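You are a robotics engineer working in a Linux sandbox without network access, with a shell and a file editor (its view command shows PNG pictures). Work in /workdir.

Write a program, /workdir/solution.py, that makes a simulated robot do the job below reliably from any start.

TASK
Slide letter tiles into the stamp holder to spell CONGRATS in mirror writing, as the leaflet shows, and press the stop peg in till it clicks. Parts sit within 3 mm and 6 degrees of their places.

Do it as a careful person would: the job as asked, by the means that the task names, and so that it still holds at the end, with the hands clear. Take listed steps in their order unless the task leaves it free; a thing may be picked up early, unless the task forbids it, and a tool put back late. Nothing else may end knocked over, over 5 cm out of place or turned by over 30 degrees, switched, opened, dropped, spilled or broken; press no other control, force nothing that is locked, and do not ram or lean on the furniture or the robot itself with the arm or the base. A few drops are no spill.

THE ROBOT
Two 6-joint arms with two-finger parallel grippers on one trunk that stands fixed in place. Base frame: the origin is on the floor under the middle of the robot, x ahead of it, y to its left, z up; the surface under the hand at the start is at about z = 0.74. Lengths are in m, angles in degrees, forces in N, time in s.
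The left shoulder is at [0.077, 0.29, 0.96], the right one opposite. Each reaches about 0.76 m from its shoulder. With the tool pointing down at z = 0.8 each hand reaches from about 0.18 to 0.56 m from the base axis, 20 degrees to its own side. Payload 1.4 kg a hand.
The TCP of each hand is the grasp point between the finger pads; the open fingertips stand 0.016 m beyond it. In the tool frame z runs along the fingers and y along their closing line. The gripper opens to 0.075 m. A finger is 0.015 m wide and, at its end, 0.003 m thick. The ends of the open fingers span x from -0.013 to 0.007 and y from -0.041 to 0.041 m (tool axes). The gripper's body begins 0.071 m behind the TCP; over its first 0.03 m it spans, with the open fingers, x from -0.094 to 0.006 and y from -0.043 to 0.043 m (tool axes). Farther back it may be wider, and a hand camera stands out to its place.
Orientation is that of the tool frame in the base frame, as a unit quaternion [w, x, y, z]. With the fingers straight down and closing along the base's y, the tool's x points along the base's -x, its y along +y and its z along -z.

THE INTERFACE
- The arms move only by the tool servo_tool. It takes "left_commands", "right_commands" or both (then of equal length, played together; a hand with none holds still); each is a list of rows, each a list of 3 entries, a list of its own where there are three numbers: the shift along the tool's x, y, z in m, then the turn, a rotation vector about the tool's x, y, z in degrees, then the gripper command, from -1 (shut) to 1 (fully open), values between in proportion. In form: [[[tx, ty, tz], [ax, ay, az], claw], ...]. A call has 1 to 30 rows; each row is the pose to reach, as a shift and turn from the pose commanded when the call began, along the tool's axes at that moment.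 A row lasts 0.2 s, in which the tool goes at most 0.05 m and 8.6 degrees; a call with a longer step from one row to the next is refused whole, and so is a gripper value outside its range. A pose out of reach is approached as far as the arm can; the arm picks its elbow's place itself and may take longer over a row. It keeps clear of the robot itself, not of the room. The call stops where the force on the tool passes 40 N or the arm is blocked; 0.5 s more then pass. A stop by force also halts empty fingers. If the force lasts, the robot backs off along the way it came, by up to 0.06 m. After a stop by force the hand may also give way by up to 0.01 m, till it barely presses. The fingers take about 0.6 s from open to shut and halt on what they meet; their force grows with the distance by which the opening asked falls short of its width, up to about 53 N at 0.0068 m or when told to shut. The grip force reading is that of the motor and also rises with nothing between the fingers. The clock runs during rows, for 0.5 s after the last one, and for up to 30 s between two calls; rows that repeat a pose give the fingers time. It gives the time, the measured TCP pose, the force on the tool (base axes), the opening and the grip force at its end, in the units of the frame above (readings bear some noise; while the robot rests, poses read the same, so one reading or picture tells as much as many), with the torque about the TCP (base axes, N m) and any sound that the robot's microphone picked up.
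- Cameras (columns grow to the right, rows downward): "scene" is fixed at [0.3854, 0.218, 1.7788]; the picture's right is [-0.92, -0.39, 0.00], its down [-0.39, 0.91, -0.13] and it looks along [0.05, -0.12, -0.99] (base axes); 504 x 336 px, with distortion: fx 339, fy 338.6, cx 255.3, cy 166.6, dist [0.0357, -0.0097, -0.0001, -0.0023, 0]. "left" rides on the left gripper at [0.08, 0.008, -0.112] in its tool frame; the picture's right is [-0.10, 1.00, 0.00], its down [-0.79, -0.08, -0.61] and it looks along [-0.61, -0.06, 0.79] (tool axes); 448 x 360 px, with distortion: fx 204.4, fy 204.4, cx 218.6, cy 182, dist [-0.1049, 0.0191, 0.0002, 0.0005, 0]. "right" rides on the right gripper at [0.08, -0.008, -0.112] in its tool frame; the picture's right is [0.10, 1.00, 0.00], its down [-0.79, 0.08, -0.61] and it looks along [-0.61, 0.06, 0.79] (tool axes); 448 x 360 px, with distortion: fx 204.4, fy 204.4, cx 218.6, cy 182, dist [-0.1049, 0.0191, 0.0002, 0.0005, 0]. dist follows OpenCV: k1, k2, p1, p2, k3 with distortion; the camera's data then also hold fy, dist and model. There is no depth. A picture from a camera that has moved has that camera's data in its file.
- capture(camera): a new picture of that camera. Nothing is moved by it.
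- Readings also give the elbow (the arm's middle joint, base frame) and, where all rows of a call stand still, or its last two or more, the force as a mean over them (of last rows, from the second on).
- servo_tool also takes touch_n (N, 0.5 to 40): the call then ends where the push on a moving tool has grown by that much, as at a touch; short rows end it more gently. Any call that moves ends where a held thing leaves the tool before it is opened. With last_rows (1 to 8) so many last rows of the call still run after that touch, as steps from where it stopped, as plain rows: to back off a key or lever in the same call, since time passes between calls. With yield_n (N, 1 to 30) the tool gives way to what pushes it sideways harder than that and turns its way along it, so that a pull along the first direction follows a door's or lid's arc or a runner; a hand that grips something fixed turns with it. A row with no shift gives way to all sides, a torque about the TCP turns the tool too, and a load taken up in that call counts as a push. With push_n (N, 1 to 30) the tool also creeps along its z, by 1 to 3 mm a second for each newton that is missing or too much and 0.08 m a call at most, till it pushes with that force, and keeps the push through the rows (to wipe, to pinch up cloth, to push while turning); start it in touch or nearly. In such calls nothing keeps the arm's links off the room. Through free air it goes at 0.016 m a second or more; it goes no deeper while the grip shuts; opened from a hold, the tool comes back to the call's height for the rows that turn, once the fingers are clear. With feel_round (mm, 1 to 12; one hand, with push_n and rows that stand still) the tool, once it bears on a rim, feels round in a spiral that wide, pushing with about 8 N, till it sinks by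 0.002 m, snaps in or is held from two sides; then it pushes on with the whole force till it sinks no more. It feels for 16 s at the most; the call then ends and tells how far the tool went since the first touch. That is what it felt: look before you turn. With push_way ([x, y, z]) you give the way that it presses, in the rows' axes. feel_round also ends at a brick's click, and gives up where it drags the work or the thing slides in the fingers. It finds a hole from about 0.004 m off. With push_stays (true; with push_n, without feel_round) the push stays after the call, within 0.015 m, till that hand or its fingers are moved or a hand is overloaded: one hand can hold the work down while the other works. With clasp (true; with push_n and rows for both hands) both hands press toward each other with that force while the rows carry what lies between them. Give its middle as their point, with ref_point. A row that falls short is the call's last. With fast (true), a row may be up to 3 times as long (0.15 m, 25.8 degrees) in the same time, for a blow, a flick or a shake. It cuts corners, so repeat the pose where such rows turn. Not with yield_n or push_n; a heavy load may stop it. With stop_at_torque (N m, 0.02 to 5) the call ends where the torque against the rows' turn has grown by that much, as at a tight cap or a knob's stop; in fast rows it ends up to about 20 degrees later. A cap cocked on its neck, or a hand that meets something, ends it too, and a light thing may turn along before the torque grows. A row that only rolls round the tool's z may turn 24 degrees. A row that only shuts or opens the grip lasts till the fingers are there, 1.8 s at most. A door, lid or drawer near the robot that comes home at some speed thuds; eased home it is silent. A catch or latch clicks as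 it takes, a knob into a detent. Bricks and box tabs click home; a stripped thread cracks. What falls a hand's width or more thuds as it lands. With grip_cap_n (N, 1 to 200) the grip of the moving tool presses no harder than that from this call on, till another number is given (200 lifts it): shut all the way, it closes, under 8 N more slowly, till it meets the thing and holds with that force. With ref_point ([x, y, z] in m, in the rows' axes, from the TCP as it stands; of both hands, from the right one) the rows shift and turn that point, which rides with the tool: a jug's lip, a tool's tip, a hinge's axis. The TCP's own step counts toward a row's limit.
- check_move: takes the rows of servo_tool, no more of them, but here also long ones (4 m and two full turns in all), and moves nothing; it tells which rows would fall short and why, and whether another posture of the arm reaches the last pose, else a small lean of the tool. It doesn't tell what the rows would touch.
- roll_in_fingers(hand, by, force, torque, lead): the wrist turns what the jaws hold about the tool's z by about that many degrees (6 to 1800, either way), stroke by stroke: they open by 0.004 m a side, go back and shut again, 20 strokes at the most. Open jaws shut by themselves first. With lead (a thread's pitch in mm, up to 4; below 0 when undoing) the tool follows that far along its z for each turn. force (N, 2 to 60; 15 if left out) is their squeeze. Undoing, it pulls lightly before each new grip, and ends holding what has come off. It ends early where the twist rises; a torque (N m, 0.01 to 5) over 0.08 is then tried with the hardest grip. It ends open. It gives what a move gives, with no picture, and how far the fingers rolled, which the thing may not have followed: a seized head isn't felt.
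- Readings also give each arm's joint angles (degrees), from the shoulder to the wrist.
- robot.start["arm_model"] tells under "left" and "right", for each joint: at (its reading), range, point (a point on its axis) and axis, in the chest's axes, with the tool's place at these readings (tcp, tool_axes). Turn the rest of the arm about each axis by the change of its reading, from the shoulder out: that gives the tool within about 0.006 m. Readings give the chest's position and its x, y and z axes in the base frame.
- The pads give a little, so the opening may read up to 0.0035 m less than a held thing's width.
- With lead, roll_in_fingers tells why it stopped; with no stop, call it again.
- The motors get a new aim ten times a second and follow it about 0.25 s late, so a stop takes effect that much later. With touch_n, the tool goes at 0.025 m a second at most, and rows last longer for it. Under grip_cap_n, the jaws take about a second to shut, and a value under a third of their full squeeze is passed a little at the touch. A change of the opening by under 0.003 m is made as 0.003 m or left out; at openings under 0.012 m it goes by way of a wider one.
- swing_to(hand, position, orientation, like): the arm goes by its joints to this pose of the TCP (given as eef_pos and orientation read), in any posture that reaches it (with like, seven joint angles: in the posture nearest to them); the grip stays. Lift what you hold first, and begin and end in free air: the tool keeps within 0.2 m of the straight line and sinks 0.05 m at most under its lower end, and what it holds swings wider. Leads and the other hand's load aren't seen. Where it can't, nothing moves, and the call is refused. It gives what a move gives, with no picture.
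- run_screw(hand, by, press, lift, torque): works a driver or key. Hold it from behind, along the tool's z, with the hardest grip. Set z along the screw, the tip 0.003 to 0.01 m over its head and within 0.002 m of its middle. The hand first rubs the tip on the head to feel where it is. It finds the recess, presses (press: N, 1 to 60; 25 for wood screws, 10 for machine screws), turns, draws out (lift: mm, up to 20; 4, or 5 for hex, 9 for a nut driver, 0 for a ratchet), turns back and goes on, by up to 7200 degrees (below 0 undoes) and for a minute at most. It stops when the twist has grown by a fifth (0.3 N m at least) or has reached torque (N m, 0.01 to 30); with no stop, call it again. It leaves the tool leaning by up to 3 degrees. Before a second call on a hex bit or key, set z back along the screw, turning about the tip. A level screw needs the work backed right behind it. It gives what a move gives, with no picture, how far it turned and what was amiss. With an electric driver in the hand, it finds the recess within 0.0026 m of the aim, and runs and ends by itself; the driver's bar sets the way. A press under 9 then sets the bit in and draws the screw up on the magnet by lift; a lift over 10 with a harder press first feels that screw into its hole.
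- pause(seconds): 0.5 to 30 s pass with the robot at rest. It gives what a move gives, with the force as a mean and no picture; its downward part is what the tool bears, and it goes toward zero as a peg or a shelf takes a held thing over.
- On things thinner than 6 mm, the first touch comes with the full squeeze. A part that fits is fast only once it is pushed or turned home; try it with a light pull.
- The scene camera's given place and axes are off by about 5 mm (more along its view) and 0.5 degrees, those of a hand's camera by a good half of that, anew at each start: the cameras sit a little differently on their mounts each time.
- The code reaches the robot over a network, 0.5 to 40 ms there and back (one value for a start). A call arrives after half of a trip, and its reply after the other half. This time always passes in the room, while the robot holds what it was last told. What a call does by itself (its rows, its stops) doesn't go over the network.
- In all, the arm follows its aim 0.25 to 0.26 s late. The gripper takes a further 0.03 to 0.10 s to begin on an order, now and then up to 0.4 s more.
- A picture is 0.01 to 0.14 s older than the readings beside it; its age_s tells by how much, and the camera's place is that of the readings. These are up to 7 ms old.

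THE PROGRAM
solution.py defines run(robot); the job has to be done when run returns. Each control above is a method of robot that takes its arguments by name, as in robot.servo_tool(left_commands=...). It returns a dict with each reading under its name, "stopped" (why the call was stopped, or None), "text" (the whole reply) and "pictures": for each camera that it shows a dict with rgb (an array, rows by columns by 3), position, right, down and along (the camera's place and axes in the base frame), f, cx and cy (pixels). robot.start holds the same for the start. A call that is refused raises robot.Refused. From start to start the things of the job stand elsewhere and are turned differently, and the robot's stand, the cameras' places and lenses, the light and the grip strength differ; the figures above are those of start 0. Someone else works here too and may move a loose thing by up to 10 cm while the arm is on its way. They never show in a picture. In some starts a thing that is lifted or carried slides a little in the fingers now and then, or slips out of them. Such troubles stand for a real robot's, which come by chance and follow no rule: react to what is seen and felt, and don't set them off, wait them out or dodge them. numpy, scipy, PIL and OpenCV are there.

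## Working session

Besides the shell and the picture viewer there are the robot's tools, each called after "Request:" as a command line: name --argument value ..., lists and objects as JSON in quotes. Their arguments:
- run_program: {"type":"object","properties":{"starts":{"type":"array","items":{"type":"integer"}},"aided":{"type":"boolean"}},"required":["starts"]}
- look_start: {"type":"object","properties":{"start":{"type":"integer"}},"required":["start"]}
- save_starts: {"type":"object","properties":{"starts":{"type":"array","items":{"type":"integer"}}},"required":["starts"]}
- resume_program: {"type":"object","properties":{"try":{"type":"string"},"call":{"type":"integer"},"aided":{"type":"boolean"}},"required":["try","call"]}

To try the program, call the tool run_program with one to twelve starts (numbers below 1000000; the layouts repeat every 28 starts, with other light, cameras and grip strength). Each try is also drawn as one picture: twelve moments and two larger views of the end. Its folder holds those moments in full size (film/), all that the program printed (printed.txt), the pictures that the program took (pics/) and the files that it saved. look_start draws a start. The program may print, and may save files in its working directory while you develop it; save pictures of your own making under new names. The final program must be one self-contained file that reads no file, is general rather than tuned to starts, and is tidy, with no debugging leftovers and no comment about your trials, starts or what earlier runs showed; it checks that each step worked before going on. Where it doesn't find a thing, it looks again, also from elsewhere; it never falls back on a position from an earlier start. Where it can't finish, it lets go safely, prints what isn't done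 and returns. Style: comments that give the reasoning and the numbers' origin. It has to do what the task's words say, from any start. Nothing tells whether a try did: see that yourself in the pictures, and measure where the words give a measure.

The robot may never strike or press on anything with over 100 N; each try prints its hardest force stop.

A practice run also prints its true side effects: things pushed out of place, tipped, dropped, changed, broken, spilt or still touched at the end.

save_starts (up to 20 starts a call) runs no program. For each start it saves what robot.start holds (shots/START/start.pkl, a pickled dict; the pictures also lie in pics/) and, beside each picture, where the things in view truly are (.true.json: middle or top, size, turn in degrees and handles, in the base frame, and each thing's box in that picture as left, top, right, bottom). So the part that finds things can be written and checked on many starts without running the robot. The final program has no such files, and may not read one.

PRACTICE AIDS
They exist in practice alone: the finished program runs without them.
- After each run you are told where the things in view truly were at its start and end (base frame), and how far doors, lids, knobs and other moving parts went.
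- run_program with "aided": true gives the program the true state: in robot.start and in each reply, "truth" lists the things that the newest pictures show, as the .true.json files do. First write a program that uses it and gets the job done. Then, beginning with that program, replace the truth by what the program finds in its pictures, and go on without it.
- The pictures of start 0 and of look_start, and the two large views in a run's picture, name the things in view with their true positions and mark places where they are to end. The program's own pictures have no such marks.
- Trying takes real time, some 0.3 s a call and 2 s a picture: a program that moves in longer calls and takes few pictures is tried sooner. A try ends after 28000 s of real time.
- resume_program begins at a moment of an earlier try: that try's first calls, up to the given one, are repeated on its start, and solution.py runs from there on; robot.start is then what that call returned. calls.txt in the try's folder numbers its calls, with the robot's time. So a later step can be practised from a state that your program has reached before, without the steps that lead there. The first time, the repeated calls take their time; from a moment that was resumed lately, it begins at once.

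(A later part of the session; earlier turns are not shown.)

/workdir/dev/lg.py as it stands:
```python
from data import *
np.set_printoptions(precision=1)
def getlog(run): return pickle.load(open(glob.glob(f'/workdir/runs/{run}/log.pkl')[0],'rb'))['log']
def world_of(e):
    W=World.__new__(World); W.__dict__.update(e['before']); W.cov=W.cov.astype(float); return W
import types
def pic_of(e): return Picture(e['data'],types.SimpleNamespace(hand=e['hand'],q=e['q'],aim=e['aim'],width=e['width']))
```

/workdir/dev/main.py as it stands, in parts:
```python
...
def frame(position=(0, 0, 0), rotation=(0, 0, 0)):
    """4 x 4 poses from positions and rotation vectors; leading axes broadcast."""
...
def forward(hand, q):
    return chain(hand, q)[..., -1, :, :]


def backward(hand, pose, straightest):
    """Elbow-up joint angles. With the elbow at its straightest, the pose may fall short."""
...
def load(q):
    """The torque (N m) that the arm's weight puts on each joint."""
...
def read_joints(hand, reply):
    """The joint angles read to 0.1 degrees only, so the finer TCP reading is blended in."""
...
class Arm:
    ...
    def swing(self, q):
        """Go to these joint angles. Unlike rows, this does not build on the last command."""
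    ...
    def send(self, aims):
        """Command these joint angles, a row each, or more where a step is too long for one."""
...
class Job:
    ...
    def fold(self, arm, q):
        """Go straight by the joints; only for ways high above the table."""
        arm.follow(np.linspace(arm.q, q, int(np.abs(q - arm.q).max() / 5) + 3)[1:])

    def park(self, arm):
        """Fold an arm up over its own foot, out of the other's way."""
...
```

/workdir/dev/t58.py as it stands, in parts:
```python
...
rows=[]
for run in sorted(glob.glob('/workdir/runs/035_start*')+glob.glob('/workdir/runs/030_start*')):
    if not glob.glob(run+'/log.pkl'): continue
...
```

```bash
cd /workdir/dev && cat > t62.py <<'E'
from lg import *
run,a,b=sys.argv[1],int(sys.argv[2]),int(sys.argv[3])
cmd=None
f=lambda v:' '.join('%5.1f'%x for x in v[1:4])
for e in getlog(run):
    if e['n']>b: break
    if e['kind']=='snap': hand=e['hand']; cmd=forward(hand,e['aim']); q=e['q']; continue
    if e['kind']=='servo_tool' and cmd is not None and hand+'_commands' in e['kw']:
        R=e['kw'][hand+'_commands']; A=np.array([backward(hand,cmd@frame(np.array(r[0])*1e3,r[1]),0) for r in R]); a0=backward(hand,cmd,0)
        cmd=cmd@frame(np.array(R[-1][0])*1e3,R[-1][1]); q1=read_joints(hand,e['reply'])
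        if e['n']>=a and len(R)==5: print(e['n'],'q',f(q),'| step',f((A[3]-A[0])/.75),'| daim',f(A[4]-a0),'| got',f(q1-q),'| lead',f(A[4]-q1),'| z %.0f aimz %.0f'%(forward(hand,q1)[2,3],cmd[2,3]))
        q=q1
E
python t62.py 039_start61 66 101
```

```text
66 q  78.4  31.0  30.9 | step   0.0  -2.3   0.8 | daim   0.0  -3.5   2.2 | got  -1.2  -5.8   2.8 | lead  -0.1   2.4  -1.2 | z 97 aimz 86
67 q  77.2  25.3  33.7 | step   2.9  -0.0   0.0 | daim   4.8   0.0  -0.0 | got   3.3   3.1  -1.6 | lead   1.4  -0.7   0.3 | z 44 aimz 33
72 q  81.8  30.8  27.1 | step   0.0  -1.8   1.3 | daim   0.0  -3.0   2.3 | got  -0.4  -1.8   1.0 | lead   1.2  -0.4   0.4 | z 38 aimz 26
73 q  81.5  29.0  28.1 | step   0.0   0.8   0.0 | daim   0.0   1.3   0.0 | got   0.7   0.7   0.2 | lead   0.5   0.1   0.3 | z 25 aimz 18
74 q  82.2  29.7  28.3 | step   0.0  -1.5   0.8 | daim   0.0  -2.1   0.8 | got   0.1  -2.8   1.4 | lead   0.5   0.9  -0.4 | z 40 aimz 30
75 q  82.2  26.9  29.7 | step  -0.0   1.3  -0.9 | daim  -0.0   0.5  -0.7 | got   1.1   0.3  -0.2 | lead  -0.7   1.1  -0.9 | z 26 aimz 28
76 q  83.4  27.2  29.5 | step  -0.0  -1.8   1.4 | daim  -0.0  -3.8   2.7 | got  -1.4  -2.5   1.3 | lead   0.8  -0.2   0.5 | z 55 aimz 46
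77 q  81.9  24.7  30.8 | step  -0.0   4.2  -2.4 | daim   0.0   4.6  -3.4 | got   1.5   2.4  -1.1 | lead  -0.7   2.0  -1.8 | z 25 aimz 24
78 q  83.4  27.1  29.7 | step  -0.0  -1.7   1.1 | daim  -0.0  -5.1   4.0 | got  -1.2  -4.0   2.5 | lead   0.5   0.9  -0.3 | z 60 aimz 50
79 q  82.2  23.1  32.2 | step  -0.0   5.2  -3.3 | daim  -0.0   4.4  -3.5 | got   1.6   3.6  -2.7 | lead  -1.1   1.7  -1.0 | z 25 aimz 29
83 q  83.5  27.3  29.1 | step  -0.0  -2.0   1.6 | daim  -0.0  -4.3   2.9 | got  -1.2  -1.9   1.0 | lead   0.5  -1.3   1.3 | z 49 aimz 48
84 q  82.2  25.4  30.1 | step  -0.0   2.9  -1.6 | daim  -0.0   5.1  -3.9 | got   0.4   3.5  -1.9 | lead   0.0   0.4  -0.6 | z 25 aimz 23
85 q  82.7  28.9  28.2 | step  -0.0  -1.7   1.3 | daim  -0.0  -3.1   2.8 | got  -0.5  -3.3   2.2 | lead   0.5   0.6  -0.0 | z 47 aimz 37
86 q  82.2  25.6  30.4 | step  -0.0   2.7  -1.9 | daim   0.0   2.2  -2.3 | got   1.3   1.5  -1.1 | lead  -0.8   1.3  -1.2 | z 25 aimz 27
87 q  83.5  27.1  29.2 | step  -0.0  -1.8   1.5 | daim   0.0  -4.2   3.5 | got  -0.1  -4.8   3.7 | lead  -0.7   1.9  -1.4 | z 49 aimz 47
88 q  83.4  22.3  32.9 | step   0.0   3.2  -2.7 | daim  -0.0   1.4  -1.4 | got   1.4   0.8  -0.3 | lead  -2.1   2.5  -2.5 | z 30 aimz 41
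89 q  84.8  23.1  32.6 | step   0.0  -0.7   0.0 | daim   0.0  -4.9   0.0 | got  -1.6  -0.3  -2.3 | lead  -0.5  -2.1  -0.2 | z 54 aimz 75
90 q  83.2  22.8  30.3 | step   0.0   3.0   0.0 | daim   0.0   6.6   0.0 | got   0.8   2.9   0.2 | lead  -1.3   1.6  -0.4 | z 26 aimz 32
94 q  83.6  26.6  30.1 | step  -0.0  -1.7   0.8 | daim  -0.0  -4.2   2.1 | got   0.2  -4.2   4.0 | lead  -1.1   0.7  -1.9 | z 42 aimz 54
95 q  83.8  22.4  34.1 | step   0.0   2.1  -3.2 | daim   0.0   1.6  -1.4 | got   0.8   1.3  -1.8 | lead  -1.9   1.0  -1.5 | z 29 aimz 47
96 q  84.6  23.7  32.3 | step   0.0  -1.0   0.0 | daim  -0.0  -3.0  -0.0 | got  -1.3  -0.1  -1.8 | lead  -0.6  -1.9   0.3 | z 48 aimz 67
97 q  83.3  23.6  30.5 | step  -0.0   1.9  -0.0 | daim  -0.0   4.9  -0.0 | got  -1.0   2.9  -0.1 | lead   0.4   0.1   0.4 | z 39 aimz 33
98 q  82.3  26.5  30.4 | step   0.0   1.4  -1.7 | daim  -0.0   1.9  -2.9 | got   1.1   0.6  -1.0 | lead  -0.7   1.4  -1.5 | z 26 aimz 26
99 q  83.4  27.1  29.4 | step   0.0  -1.8   1.3 | daim  -0.0  -4.5   4.0 | got  -0.3  -4.1   4.0 | lead  -0.4   1.0  -1.5 | z 47 aimz 47
100 q  83.1  23.0  33.4 | step   0.0   3.2  -3.6 | daim   0.0   2.3  -2.2 | got   1.5   0.6  -1.6 | lead  -1.9   2.6  -2.1 | z 29 aimz 37
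101 q  84.6  23.6  31.8 | step  -0.0  -0.7  -0.0 | daim  -0.0  -5.0  -0.0 | got  -2.1  -0.8  -2.2 | lead   0.2  -1.6   0.1 | z 64 aimz 73
```

```bash
cd /workdir/dev && sed -i "s#glob.glob('/workdir/runs/035_start\*')+glob.glob('/workdir/runs/030_start\*')#glob.glob('/workdir/runs/03[0589]_start*')+glob.glob('/workdir/runs/02[89]_start*')#" t58.py && python t58.py >/dev/null; cat > t63.py <<'E'
from lg import *
np.set_printoptions(precision=2,suppress=True,linewidth=200)
r=np.load('t58.npy'); q,step,got,l0,l1=np.moveaxis(r,1,0); daim=l1+got-l0
P=lambda q:forward('left',q)[...,2,3]
z=lambda d:P(q+d)-P(q)
S,G,D,L0,L1=z(step),z(got),z(daim),z(l0),z(l1)
for lo,hi in ((20,27),(27,32),(32,38),(38,45),(45,55),(55,70),(70,170)):
    m=(q[:,2]>=lo)&(q[:,2]<hi)&(np.abs(step[:,1:3]).max(1)>0)&(np.abs(S)<25)
    A=np.c_[S,D-S][m]; c=np.linalg.lstsq(A,G[m],rcond=None)[0]
    A2=np.c_[D,L0,np.sign(S),np.ones(len(S))][m]; c2=np.linalg.lstsq(A2,G[m],rcond=None)[0]
    print(lo,hi,m.sum(),'|S| %.1f miss %.1f over %.1f'%(np.abs(S[m]).mean(),(G-S)[m].std(),((G-S)*np.sign(S))[m].mean()),'fit S,loose',c,'%.1f'%(G[m]-A@c).std(),'| D,L0,sign,1',c2,'%.1f'%(G[m]-A2@c2).std())
E
python t63.py
```

```text
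20 27 75 |S| 7.3 miss 8.8 over 1.2 fit S,loose [1.13 0.5 ] 7.2 | D,L0,sign,1 [ 0.63  0.05  3.49 -1.43] 7.3
27 32 96 |S| 7.2 miss 7.9 over 2.3 fit S,loose [1.25 0.54] 6.7 | D,L0,sign,1 [0.74 0.19 3.43 0.17] 6.7
32 38 159 |S| 6.1 miss 6.2 over 2.9 fit S,loose [1.28 0.25] 5.2 | D,L0,sign,1 [0.5  0.15 4.09 0.61] 5.7
38 45 156 |S| 4.7 miss 5.2 over 1.8 fit S,loose [1.2  0.11] 5.0 | D,L0,sign,1 [0.19 0.13 4.43 0.83] 5.0
45 55 281 |S| 3.8 miss 3.2 over -0.2 fit S,loose [0.69 0.11] 2.9 | D,L0,sign,1 [0.12 0.01 2.4  0.2 ] 2.9
55 70 275 |S| 3.0 miss 2.3 over -0.7 fit S,loose [0.63 0.05] 2.1 | D,L0,sign,1 [ 0.08  0.01  1.4  -0.05] 2.1
70 170 376 |S| 3.1 miss 1.7 over -0.4 fit S,loose [0.87 0.01] 1.7 | D,L0,sign,1 [ 0.13  0.07  1.3  -0.33] 2.4
```

```bash
cd /workdir/dev && cat > xp3.py <<'E'

import pickle
def run(robot):
    job = Job(robot); arm = job.arms['left']; job.park(job.arms['right']); arm.opening = 54
    LOG = []
    def rec(tag, a0, q0): LOG.append((tag, q0, a0, arm.q, arm.aim, arm.reply['time'], arm.reply['left_contact_force']))
    def go(tag, aims):
        a0, q0 = arm.aim, arm.q; arm.send(aims); rec(tag, a0, q0)
    job.park(arm)
    for e in (26, 34, 44):
        q = np.array([-18, 88 - 0.62 * e, e, 52 - 0.38 * e, 0, 0.])
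        job.fold(arm, q + (0, -6, 0, 0, 0, 0)); arm.swing(arm.q); job.fold(arm, q)
        for j, size in ((2, 0.6), (1, 0.6), (3, 0.8)):
            for s in [1] * 5 + [-1] * 10 + [1] * 5:
                go(f'{e} stair {j}', arm.aim + np.outer((.25, .5, .75, 1, 1), s * size * np.eye(6)[j]))
            job.fold(arm, q + (0, -3, 0, 0, 0, 0)); job.fold(arm, q)
        for k in range(8):
            job.fold(arm, q + (0, -2.5, 0, 0, 0, 0))
            a0, q0 = arm.aim, arm.q; job.fold(arm, q); rec(f'{e} glide', a0, q0)
    job.park(arm)
    pickle.dump(LOG, open('xp.pkl', 'wb'))
E
python - <<'E'
import sys; sys.path.insert(0,'/workdir/dev')
from main import *
for e in (26,34,44):
    q=np.array([-18, 88 - 0.62 * e, e, 52 - 0.38 * e, 0, 0.]); print(forward('left',q)[:3,3], forward('left',q+(0,3,0,0,0,0))[2,3], forward('left',q+(0,0,3,0,0,0))[2,3])
E
cat main.py xp3.py > ../solution.py
```

```text
[671.12599718 101.43312663 115.58727173] 83.14726066568875 96.39126867072798
[664.44864155 103.602731   123.63029314] 91.5467094771204 104.39932415648516
[652.72875655 107.41075247 132.53079322] 101.07994857406524 113.30837083701581
```

Request:
run_program --starts '[0]' --aided true

```text
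start 0: the program ran to its end; ended at 427 s after 261 calls; force stops 0; side effects: none; picture: runs/040_start0/film.png
truly, at the start (base frame, m): stamp holder middle [0.432, 0.091, 0.751], turned 32.0 degrees; letter s tile middle [0.624, 0.032, 0.752], turned -102.0 degrees; letter t tile middle [0.496, -0.103, 0.752], turned -137.0 degrees; letter a tile middle [0.438, -0.083, 0.752], turned -20.0 degrees; letter r tile middle [0.571, 0.216, 0.752], turned -128.0 degrees; letter g tile middle [0.471, -0.026, 0.752], turned 163.0 degrees; letter n tile middle [0.303, -0.156, 0.752], turned 180.0 degrees; letter o tile middle [0.692, 0.064, 0.752], turned 55.0 degrees; letter c tile middle [0.553, -0.087, 0.752], turned -36.0 degrees; teal stop peg middle [0.283, -0.232, 0.761], turned 175.0 degrees; red velvet bar middle [0.152, -0.4, 0.753], turned -126.0 degrees; letter e tile middle [0.552, 0.078, 0.752], turned -144.0 degrees; peg block middle [0.283, -0.232, 0.747], turned -95.0 degrees; letter y tile middle [0.368, -0.205, 0.752], turned -119.0 degrees; pink box inner wall middle [-0.02, -0.501, 0.741], turned to -0.0 degrees (shut 90.0, open 0.0); pink box left front ear middle [0.015, -0.617, 0.741], turned to -0.0 degrees (shut 90.0, open 0.0)
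truly, at the end (base frame, m): stamp holder middle [0.432, 0.091, 0.751], turned 32.0 degrees; letter s tile middle [0.624, 0.032, 0.752], turned -102.0 degrees; letter t tile middle [0.496, -0.103, 0.752], turned -137.0 degrees; letter a tile middle [0.438, -0.083, 0.752], turned -20.0 degrees; letter r tile middle [0.571, 0.216, 0.752], turned -128.0 degrees; letter g tile middle [0.471, -0.026, 0.752], turned 163.0 degrees; letter n tile middle [0.303, -0.156, 0.752], turned 180.0 degrees; letter o tile middle [0.692, 0.064, 0.752], turned 55.0 degrees; letter c tile middle [0.553, -0.087, 0.752], turned -36.0 degrees; teal stop peg middle [0.283, -0.232, 0.761], turned 175.0 degrees; peg block middle [0.283, -0.232, 0.747], turned -95.0 degrees; red velvet bar middle [0.152, -0.4, 0.753], turned -126.0 degrees; letter y tile middle [0.368, -0.205, 0.752], turned -119.0 degrees
truly, parts that move: pink box inner wall turns from 90 (shut) to 0 (open) degrees: -0 at the start, -0 to -0 on the way, -0 at the end; pink box left front ear turns from 90 (shut) to 0 (open) degrees: -0 at the start, -0 to -0 on the way, -0 at the end
```

```bash
cd /workdir/dev && cat > t64.py <<'E'
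from lg import *
L=pickle.load(open('/workdir/runs/040_start0/xp.pkl','rb'))
import itertools
for tag,g in itertools.groupby(L,key=lambda l:l[0]):
    g=list(g)
    if tag.startswith('44') and 'stair 2' not in tag and 'glide' not in tag or 'stair 3' in tag: continue
    print(tag,'t',' '.join('%.1f'%(b[5]-a[5]) for a,b in zip(g,g[1:])) if 'stair 2' in tag else '')
    for j in (1,2,3): print('   lead',j,' '.join('%4.1f'%(l[4]-l[3])[j] for l in g))
    print('   got z ',' '.join('%4.0f'%(forward('left',l[3])-forward('left',l[1]))[2,3] for l in g))
E
python t64.py
```

```text
26 stair 2 t 1.5 1.5 1.5 1.5 1.5 1.5 1.6 1.5 1.5 1.6 1.5 1.5 1.5 1.6 1.5 1.5 1.5 1.5 1.5
   lead 1  1.5  1.5  2.0  1.8  1.7  1.0  0.2  1.3 -0.3 -1.0  1.1 -0.5 -0.3  0.2 -1.7 -0.1 -0.6 -0.9 -0.6  0.1
   lead 2  1.1  0.2 -0.2  0.6  0.9  1.5  2.7 -0.5  2.8  3.4 -2.6  2.0 -0.5 -0.4  3.8 -1.6  1.1  2.4  2.5  0.8
   lead 3 -0.1  0.4  0.9  0.8  0.9  0.0 -0.9  0.3 -1.4 -1.6  0.9 -0.9 -0.2  0.3 -1.7  0.1 -0.4 -0.8 -1.0 -0.3
   got z    -2   -8   -1   -1   -3   -1    0   -2    4   -0   -7   12   -9   11    7  -19    7    1    0   -7
26 stair 1 t 
   lead 1  1.8  1.6  2.1  1.6  2.7  1.3  0.6 -1.7 -2.3 -1.5 -1.6 -3.1 -4.7 -4.0 -4.0 -1.4 -1.2  0.2 -0.4  0.8
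   lead 2 -0.8 -0.2 -1.0 -0.6 -3.8 -2.2 -2.4  3.7  3.1  0.7 -0.3  2.1  4.9  3.6  2.8 -1.3  0.1 -2.3  1.9 -1.5
   lead 3  0.2  0.1  0.6  0.4  1.3  0.5  0.8 -1.2 -1.4  0.1 -0.1 -1.1 -2.6 -2.0 -1.7  0.5 -0.0  0.7 -1.0  0.3
   got z    -6   -6   -5  -10  -13    0   -2   16   -4    3   -2    4    4    7    2   -0    4   -5   11  -13
26 glide t 
   lead 1  1.8 -0.9  2.0  1.8  1.4 -1.4  1.6 -0.1
   lead 2 -0.7  3.4 -0.7 -1.0 -0.7  5.8  0.2  4.0
   lead 3  0.5 -2.2  1.0 -0.4 -0.7 -2.7  0.6 -1.4
   got z   -26  -52  -19  -21  -39  -35  -25  -14
34 stair 2 t 1.5 1.5 1.5 1.5 1.5 1.5 1.7 2.0 1.5 1.5 1.5 1.5 1.5 1.5 1.5 1.6 1.5 1.5 1.5
   lead 1  1.7  1.8  2.1  2.2  0.9  1.0  0.5  0.6  0.2  0.5  0.0 -0.2 -0.5  0.3 -0.5 -0.2 -0.5  0.4  1.0  0.9
   lead 2  0.1 -0.1 -0.7 -0.8  0.8 -0.0  0.5 -0.2  1.2 -0.3  0.1  0.3  1.2 -1.9 -0.3 -0.3  1.8 -0.3 -2.1 -1.3
   lead 3 -0.2  0.1  0.3  0.5 -0.1  0.1 -0.5 -0.4 -0.8 -0.4 -0.8 -1.1 -1.4  0.1 -0.6 -0.3 -0.7  0.3  0.9  0.8
   got z    -0   -4   -5   -3   -8    0    1    1    8   -1    0    2    6   -5    5    0    5   -5   -8   -0
34 stair 1 t 
   lead 1  0.6  1.7  1.2  1.2  1.2  0.6 -0.2 -0.6 -1.7 -1.7 -2.3 -3.2 -3.1 -3.6 -3.5 -2.3 -1.8 -0.8 -0.1  0.3
   lead 2  1.3  0.2  0.7  0.7  0.6  0.3  0.7  0.4  1.5  0.5  0.7  1.3  0.9  1.1  1.1  0.5  0.6 -0.3 -0.5  0.2
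   lead 3 -0.5  0.1 -0.2 -0.2 -0.2 -0.3 -0.5 -0.3 -1.0 -0.4 -0.5 -0.8 -0.5 -0.6 -0.6 -0.3 -0.3  0.1  0.2 -0.0
   got z    -6   -1   -9   -7   -6   -3    0    1    0    1    0    0    6    2    8    2   -0   -0   -0    1
34 glide t 
   lead 1  1.8  1.2  0.7  2.0  0.8  0.6  1.7  1.4
   lead 2  0.1  0.9  2.1 -0.4  2.0  2.3  0.5  1.1
   lead 3 -0.1 -0.6 -1.4  0.2 -1.4 -1.1 -0.5 -0.7
   got z   -21  -28  -19  -21  -27  -22  -24  -24
44 stair 2 t 1.5 1.5 1.5 1.5 1.5 1.6 1.5 1.5 1.5 1.5 1.5 1.6 1.5 1.6 1.5 1.5 1.5 1.5 1.5
   lead 1  1.6  1.4  1.5  1.5  1.4  1.3  1.3  1.3  1.0  0.9  0.8  0.7  0.7  0.7  0.6  0.6  0.6  0.9  0.9  0.8
   lead 2  0.2  0.7  0.4  0.4  0.7  0.3 -0.4 -1.0 -0.1 -0.5 -0.2 -0.1 -0.4 -0.4 -0.8 -0.1  0.4 -0.3  0.3  1.0
   lead 3 -0.4 -0.4 -0.2 -0.1 -0.1 -0.2 -0.1 -0.1 -0.4 -0.4 -0.5 -0.5 -0.4 -0.3 -0.4 -0.5 -0.4  0.0  0.0 -0.1
   got z    -6   -2   -5   -4   -3   -0   -0    0    6    1    4    3    2    4    1   -0   -0   -4   -0   -0
44 glide t 
   lead 1  1.2  0.7  1.2  1.5  1.4  0.7  0.9  1.3
   lead 2  1.1  0.8 -0.5 -0.0  1.2  0.8  0.5  1.3
   lead 3  0.3 -0.8  0.3  0.4 -0.0 -0.1  0.3 -0.8
   got z   -27  -27  -20  -16  -22  -32  -26  -21
```

```bash
cd /workdir/dev && cat > xp3.py <<'E'

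import pickle
def run(robot):
    job = Job(robot); arm = job.arms['left']; job.park(job.arms['right']); arm.opening = 54
    LOG = []
    def rec(tag, a0, q0): LOG.append((tag, q0, a0, arm.q, arm.aim, arm.reply['time'], arm.reply['text']))
    def go(tag, aims):
        a0, q0 = arm.aim, arm.q; arm.send(aims); rec(tag, a0, q0)
    def sw(tag, aim):
        a0, q0 = arm.aim, arm.q; arm.swing(aim); rec(tag, a0, q0)
    job.park(arm)
    for e in (26, 44):
        q = np.array([-18, 88 - 0.62 * e, e, 52 - 0.38 * e, 0, 0.])
        job.fold(arm, q + (0, -6, 0, 0, 0, 0)); arm.swing(arm.q); job.fold(arm, q)
        if e == 26:
            for k in range(8): go(f'{e} zero', [arm.aim] * 5)
            for k in range(8): go(f'{e} tiny', [arm.aim + 0.003 * (-1) ** k] * 5)
            for k in range(8): go(f'{e} roll', [arm.aim + (0, 0, 0, 0, 0, 1 * (-1) ** k)] * 5)
            for k in range(8): go(f'{e} table', [arm.aim + (0.5 * (-1) ** k, 0, 0, 0, 0, 0)] * 5)
        for j, size in ((2, 0.6), (1, 0.6)):
            for s in [1] * 5 + [-1] * 10 + [1] * 5:
                sw(f'{e} swing {j}', arm.aim + s * size * np.eye(6)[j])
            job.fold(arm, q + (0, -3, 0, 0, 0, 0)); job.fold(arm, q)
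        for k in range(6):
            sw('', q + (0, -2.5, 0, 0, 0, 0)); LOG.pop(); sw(f'{e} down', q + (0, 1.5, 0, 0, 0, 0))
    job.park(arm)
    pickle.dump(LOG, open('xp.pkl', 'wb'))
E
cat main.py xp3.py > ../solution.py
```

```text
(no output)
```

Request:
run_program --starts '[0]' --aided true

```text
start 0: the program ran to its end; ended at 166 s after 156 calls; force stops 0; side effects: none; picture: runs/041_start0/film.png
truly, at the start (base frame, m): stamp holder middle [0.432, 0.091, 0.751], turned 32.0 degrees; letter s tile middle [0.624, 0.032, 0.752], turned -102.0 degrees; letter t tile middle [0.496, -0.103, 0.752], turned -137.0 degrees; letter a tile middle [0.438, -0.083, 0.752], turned -20.0 degrees; letter r tile middle [0.571, 0.216, 0.752], turned -128.0 degrees; letter g tile middle [0.471, -0.026, 0.752], turned 163.0 degrees; letter n tile middle [0.303, -0.156, 0.752], turned 180.0 degrees; letter o tile middle [0.692, 0.064, 0.752], turned 55.0 degrees; letter c tile middle [0.553, -0.087, 0.752], turned -36.0 degrees; teal stop peg middle [0.283, -0.232, 0.761], turned 175.0 degrees; red velvet bar middle [0.152, -0.4, 0.753], turned -126.0 degrees; letter e tile middle [0.552, 0.078, 0.752], turned -144.0 degrees; peg block middle [0.283, -0.232, 0.747], turned -95.0 degrees; letter y tile middle [0.368, -0.205, 0.752], turned -119.0 degrees; pink box inner wall middle [-0.02, -0.501, 0.741], turned to -0.0 degrees (shut 90.0, open 0.0); pink box left front ear middle [0.015, -0.617, 0.741], turned to -0.0 degrees (shut 90.0, open 0.0)
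truly, at the end (base frame, m): stamp holder middle [0.432, 0.091, 0.751], turned 32.0 degrees; letter s tile middle [0.624, 0.032, 0.752], turned -102.0 degrees; letter t tile middle [0.496, -0.103, 0.752], turned -137.0 degrees; letter a tile middle [0.438, -0.083, 0.752], turned -20.0 degrees; letter r tile middle [0.571, 0.216, 0.752], turned -128.0 degrees; letter g tile middle [0.471, -0.026, 0.752], turned 163.0 degrees; letter n tile middle [0.303, -0.156, 0.752], turned 180.0 degrees; letter o tile middle [0.692, 0.064, 0.752], turned 55.0 degrees; letter c tile middle [0.553, -0.087, 0.752], turned -36.0 degrees; teal stop peg middle [0.283, -0.232, 0.761], turned 175.0 degrees; peg block middle [0.283, -0.232, 0.747], turned -95.0 degrees; red velvet bar middle [0.152, -0.4, 0.753], turned -126.0 degrees; letter y tile middle [0.368, -0.205, 0.752], turned -119.0 degrees
truly, parts that move: pink box inner wall turns from 90 (shut) to 0 (open) degrees: -0 at the start, -0 to -0 on the way, -0 at the end; pink box left front ear turns from 90 (shut) to 0 (open) degrees: -0 at the start, -0 to -0 on the way, -0 at the end
```

```bash
cd /workdir/dev && cat > t64.py <<'E'
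from lg import *
L=pickle.load(open('/workdir/runs/041_start0/xp.pkl','rb'))
import itertools
for tag,g in itertools.groupby(L,key=lambda l:l[0]):
    g=list(g)
    print(tag,'t',' '.join('%.1f'%(b[5]-a[5]) for a,b in zip(g,g[1:5])))
    for j in (1,2,3): print('   lead',j,' '.join('%4.1f'%(l[4]-l[3])[j] for l in g))
    print('   got z ',' '.join('%4.0f'%(forward('left',l[3])-forward('left',l[1]))[2,3] for l in g))
print([l for l in L[-1][6].split('\n') if not l.startswith(('left_','right','chest'))])
E
python t64.py
```

```text
26 zero t 1.5 1.5 1.6 1.5
   lead 1  1.7  1.4  1.4  1.3  1.3  1.3  1.3  1.2
   lead 2 -0.2  0.4  0.4  0.4  0.4  0.4  0.4  0.4
   lead 3  0.8  0.5  0.5  0.4  0.4  0.5  0.5  0.5
   got z    -0   -0   -0   -0   -0   -0   -0   -0
26 tiny t 1.5 1.6 1.5 1.5
   lead 1  1.9  1.9  1.9  2.0  1.8  1.8  1.7  1.7
   lead 2 -1.0 -1.0 -1.0 -1.4 -1.0 -0.9 -0.9 -0.9
   lead 3  1.2  1.1  1.1  1.3  1.1  1.0  1.0  1.0
   got z    -0   -0   -0   -0   -0   -0   -0   -0
26 roll t 1.6 1.5 1.5 1.5
   lead 1  2.0  1.6  1.5  1.2  1.2  2.1  1.2  1.6
   lead 2 -1.6 -0.8 -0.5  0.1 -0.1 -2.0 -0.2 -1.1
   lead 3  1.4  0.9  0.8  0.5  0.6  1.5  0.5  1.0
   got z    -0   -0   -0    0   -0   -1   -0   -1
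26 table t 1.5 1.5 1.5 1.5
   lead 1  1.9  1.1  1.5  1.2  1.3  1.0  0.9  1.1
   lead 2 -1.8 -0.2 -1.1 -0.5 -0.6  0.0  0.2 -0.3
   lead 3  1.3  0.5  1.0  0.6  0.7  0.4  0.3  0.5
   got z    -0    0   -0    0   -0    0   -0    0
26 swing 2 t 0.7 0.7 0.7 0.8
   lead 1  1.3  1.3  2.1  1.6  1.0  1.3  1.4  1.4  0.3  0.8  0.3  0.5  0.3 -0.9 -1.6  0.3 -0.1  0.9  0.2  0.4
   lead 2 -0.1  0.4 -0.6  0.8  1.8  0.0 -1.1 -1.6  0.4 -1.0 -0.7 -1.3 -1.5  1.4  2.2 -1.5 -1.1 -1.8 -0.2 -0.3
   lead 3  0.7  0.7  1.5  0.8  0.0  0.2  0.4  0.4 -0.7 -0.2 -0.7 -0.1 -0.3 -1.3 -2.0  0.7  0.2  1.2  0.4  0.3
   got z    -0   -0   -1   -1   -6   -4   -1    0    3    1   -0    3    0    7   -0   -1   -7    4   -2   -3
26 swing 1 t 0.7 0.7 0.7 0.8
   lead 1  0.7  2.1  1.5  1.8  2.1  1.7  0.5  0.3 -1.8 -1.8 -1.8 -2.7 -3.0 -2.1 -2.6 -2.1 -1.2 -0.1  0.4  0.3
   lead 2  0.3 -0.5  0.7  0.4 -0.3 -1.0  0.2 -0.5  2.1  1.7  0.1  0.7  0.4 -0.3  0.0  0.4 -0.3 -1.5 -1.1  0.2
   lead 3  0.0  0.9  0.3  0.4  0.7  0.9  0.4  0.5 -1.2 -0.5  0.0 -0.3 -0.1  0.1  0.0 -0.2  0.1  0.7  0.5 -0.2
   got z    -2    6   -7   -5   -7   -2    0    0   -4    6   -3    0    1   12    4    1   -1   -1    0   -0
26 down t 1.5 1.5 1.5 1.6
   lead 1  2.1  2.5  2.6  1.8  1.7  2.3
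   lead 2  0.2 -1.5 -1.3  0.3 -0.5 -1.7
   lead 3  0.3  0.8  0.8 -0.2  0.1  0.9
   got z     2    4    4    0   -4    3
44 swing 2 t 0.7 0.7 0.7 0.8
   lead 1  1.5  1.6  1.6  1.7  1.6  1.5  1.3  1.2  1.2  1.2  0.9  0.9  0.9  0.9  0.7  0.7  1.1  0.9  1.1  1.1
   lead 2  0.0  0.3  0.6  0.6  0.9  0.3  0.1 -0.4 -0.9 -1.5 -0.6 -1.0 -1.2 -1.7 -1.2 -0.4 -0.6  0.5  0.6  0.6
   lead 3 -0.4 -0.2 -0.1 -0.1 -0.1 -0.1 -0.3 -0.4 -0.3 -0.4 -0.5 -0.5 -0.6 -0.4 -0.7 -0.6  0.2 -0.2  0.0  0.2
   got z    -0   -1   -1   -3   -3   -0   -0   -1    0    0    7    2    2    1    4    2    0   -0   -1   -2
44 swing 1 t 0.7 0.7 0.7 0.7
   lead 1  1.6  1.8  1.2  1.8  1.6  1.1  0.5 -0.2 -0.7 -1.2 -1.9 -2.3 -2.4 -2.5 -2.2 -1.5 -0.9 -0.3  0.2  0.8
   lead 2  0.4  0.3  0.6  0.3  0.4  0.3  0.2  0.5  0.4  0.2  0.4  0.1  0.2  0.2  0.0  0.0  0.1  0.0  0.2  0.3
   lead 3 -0.6 -0.5 -0.7 -0.5 -0.6 -0.5 -0.4 -0.5 -0.4 -0.3 -0.4 -0.3 -0.3 -0.3 -0.2 -0.2 -0.2 -0.2 -0.3 -0.4
   got z    -8   -5  -11   -1   -8    0    0   -0    0    0    0    0    6    5    8    2   -0   -0   -0   -0
44 down t 1.6 1.5 1.5 1.5
   lead 1  1.9  1.8  1.8  1.7  1.7  1.8
   lead 2 -0.8 -0.7 -0.7 -0.6 -0.6 -0.7
   lead 3  0.4  0.3  0.3  0.2  0.3  0.4
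   got z    -1   -2   -1   -1   -1   -1
['time: 160.2']
```

```bash
cd /workdir; python dev/build.py; wc -l dev/main.py dev/parts/*.py; cat dev/mk.sh; cat dev/parts/f_arm.py
```

```text
  1905 dev/main.py
   158 dev/parts/a_geom.py
   166 dev/parts/b_shapes.py
   169 dev/parts/c_picture.py
   415 dev/parts/d_world.py
   369 dev/parts/e_plan.py
   116 dev/parts/f_arm.py
   512 dev/parts/g_job.py
  3810 total
#!/bin/sh
cd /workdir; python dev/build.py; cat dev/main.py dev/wrap.py > solution.py; python -c "import ast;ast.parse(open('solution.py').read())" && python -c "import solution" 
# --------------------------------------------------------------------------- motion

# N m per degree by which a joint's command leads it, from force readings under strain.
STIFFNESS = np.array([1.4, 1.4, 1.4, 0.175, 0.175, 0.175])


class Arm:
    """Drives one arm by its joints, making up for their friction."""

    def __init__(self, robot, hand):
        self.robot, self.hand, self.clicked = robot, hand, False
        self.note(robot.start)
        self.aim, self.opening, self.parked = self.q, FULL_WIDTH, False
        self.extra = np.zeros(6)

    def note(self, reply):
        self.reply, self.q = reply, read_joints(self.hand, reply)
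        self.width = 1000 * reply[self.hand + "_grip_width"]
        self.listen(reply)

    def listen(self, reply):
        self.clicked |= any(sound in str(reply.get("heard")) for sound in ("click", "snap"))

    def rest(self):
        """Wait till the arm has stopped swinging; stretched out, it may take seconds."""
        for _ in range(10):
            before = self.q
            self.note(self.robot.pause(seconds=0.5))
            if np.abs(self.q - before).max() < 0.15:
                break

    def swing(self, q):
        """Go to these joint angles. Unlike rows, this does not build on the last command."""
        tool, s = forward(self.hand, q), -SIDE[self.hand]
        with contextlib.suppress(self.robot.Refused):  # then the arm stays as it is
            self.note(self.robot.swing_to(
                hand=self.hand, position=((tool[:3, 3] + TABLE) / 1000).tolist(),
                orientation=np.roll(Rotation.from_matrix(tool[:3, :3]).as_quat(), 1).tolist(),
                like=np.array([s * q[0], q[1], 0, q[2], q[3], s * q[4] + 90, s * q[5]]).tolist()))
            self.aim = q

    def send(self, aims):
        """Command these joint angles, a row each, or more where a step is too long for one."""
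        rows = [self.aim]
        for aim in np.clip(aims, LOW - 3, HIGH + 3):
            step = twist(inv(forward(self.hand, rows[-1])) @ forward(self.hand, aim))
            count = int(max(norm(step[:3]) / 40, norm(step[3:]) / 7.5)) + 1
            rows.extend(np.linspace(rows[-1], aim, count + 1)[1:])
        claw = 2 * self.opening / FULL_WIDTH - 1
        for first in range(1, len(rows), 30):
            some = np.array(rows[first:first + 30])
            steps = twist(inv(forward(self.hand, self.aim)) @ forward(self.hand, some))
            commands = [[(step[:3] / 1000).tolist(), step[3:].tolist(), claw] for step in steps]
            try:
                self.note(self.robot.servo_tool(**{self.hand + "_commands": commands}))
            except self.robot.Refused as refusal:
                raise Trouble(str(refusal)) from None
            self.aim, self.parked = some[-1], False
            if self.reply["stopped"]:
                self.aim = self.q
                raise Trouble(self.reply["stopped"])
            if "out of reach" in self.reply["text"]:
                self.swing(self.q)  # so that the command is known again
                if norm((forward(self.hand, some[-1]) - forward(self.hand, self.q))[:3, 3]) > 25:
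                    raise Trouble(f"the {self.hand} hand fell short")
                return self.send(np.reshape(rows[first + 30:], (-1, 6)))

    def lead(self, q, way):
        """How far ahead a joint's command must be as it moves this way (-1 to 1).

        The shoulder's friction grows with its load; it and the elbow also sag a little.
        """
        lag = np.array([0.36, 0.41, 0.95, 0.8, 0.75, 0.82]) + 0.11 * load(q) * (0, 1, 0, 0, 0, 0)
        return way * lag - (0, 0.25, 0.15, 0, 0, 0)

    def follow(self, path):
        """Move through these joint angles and come to rest.

        Stretched out, the arm swings with a period of about four rows; taking the mean
        over as many leaves it still.
        """
        path = np.vstack([[self.q] * 3, path, [path[-1]] * 3])
        path = np.lib.stride_tricks.sliding_window_view(path, 4, 0).mean(-1)
        way = np.clip(np.diff(path, axis=0, prepend=self.q[None]) / 0.02, -1, 1)
        aims = path + self.lead(path, way)
        self.send(np.vstack([aims, aims[-1]]))

    def nudge(self, step):
        """Move some joints a little; the others stay. Each learns from its shortfall."""
        way, before = np.sign(step), self.q
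        loose = self.q + self.lead(self.q, way) + way * self.extra
        self.send(np.where(way, loose + np.outer((0.25, 0.5, 0.75, 1, 1), step), self.aim))
        self.extra = np.clip(self.extra + way * (before + step - self.q) / 2, -0.7, 0.7)

    def bear(self, q, flex, way):
        """Strain against something that holds the joints near q; they are to give this way."""
        aim = q + flex + self.lead(q, np.clip(way, -1, 1))
        self.send([*np.linspace(self.aim, aim, 4)[1:], aim])

    def thrust(self, q, flex, force):
        """Bear with this force for a moment, given the flex per newton, and ease off to 5 N.

        Left to stand, so long a lead of the command would count as the arm being blocked.
        """
        forces = np.interp(range(1, 13), (0, 5, 8, 12), (5, force, force, 5))
        self.send(q + np.outer(forces, flex) + self.lead(q, np.clip(10 * flex, -1, 1)))

    def relax(self):
        """Take the strain out of the joints."""
        self.send([*np.linspace(self.aim, self.q, 6)[1:], self.q])

    def grip(self, opening):
        self.opening = opening
        self.send([self.aim] * 2)
```

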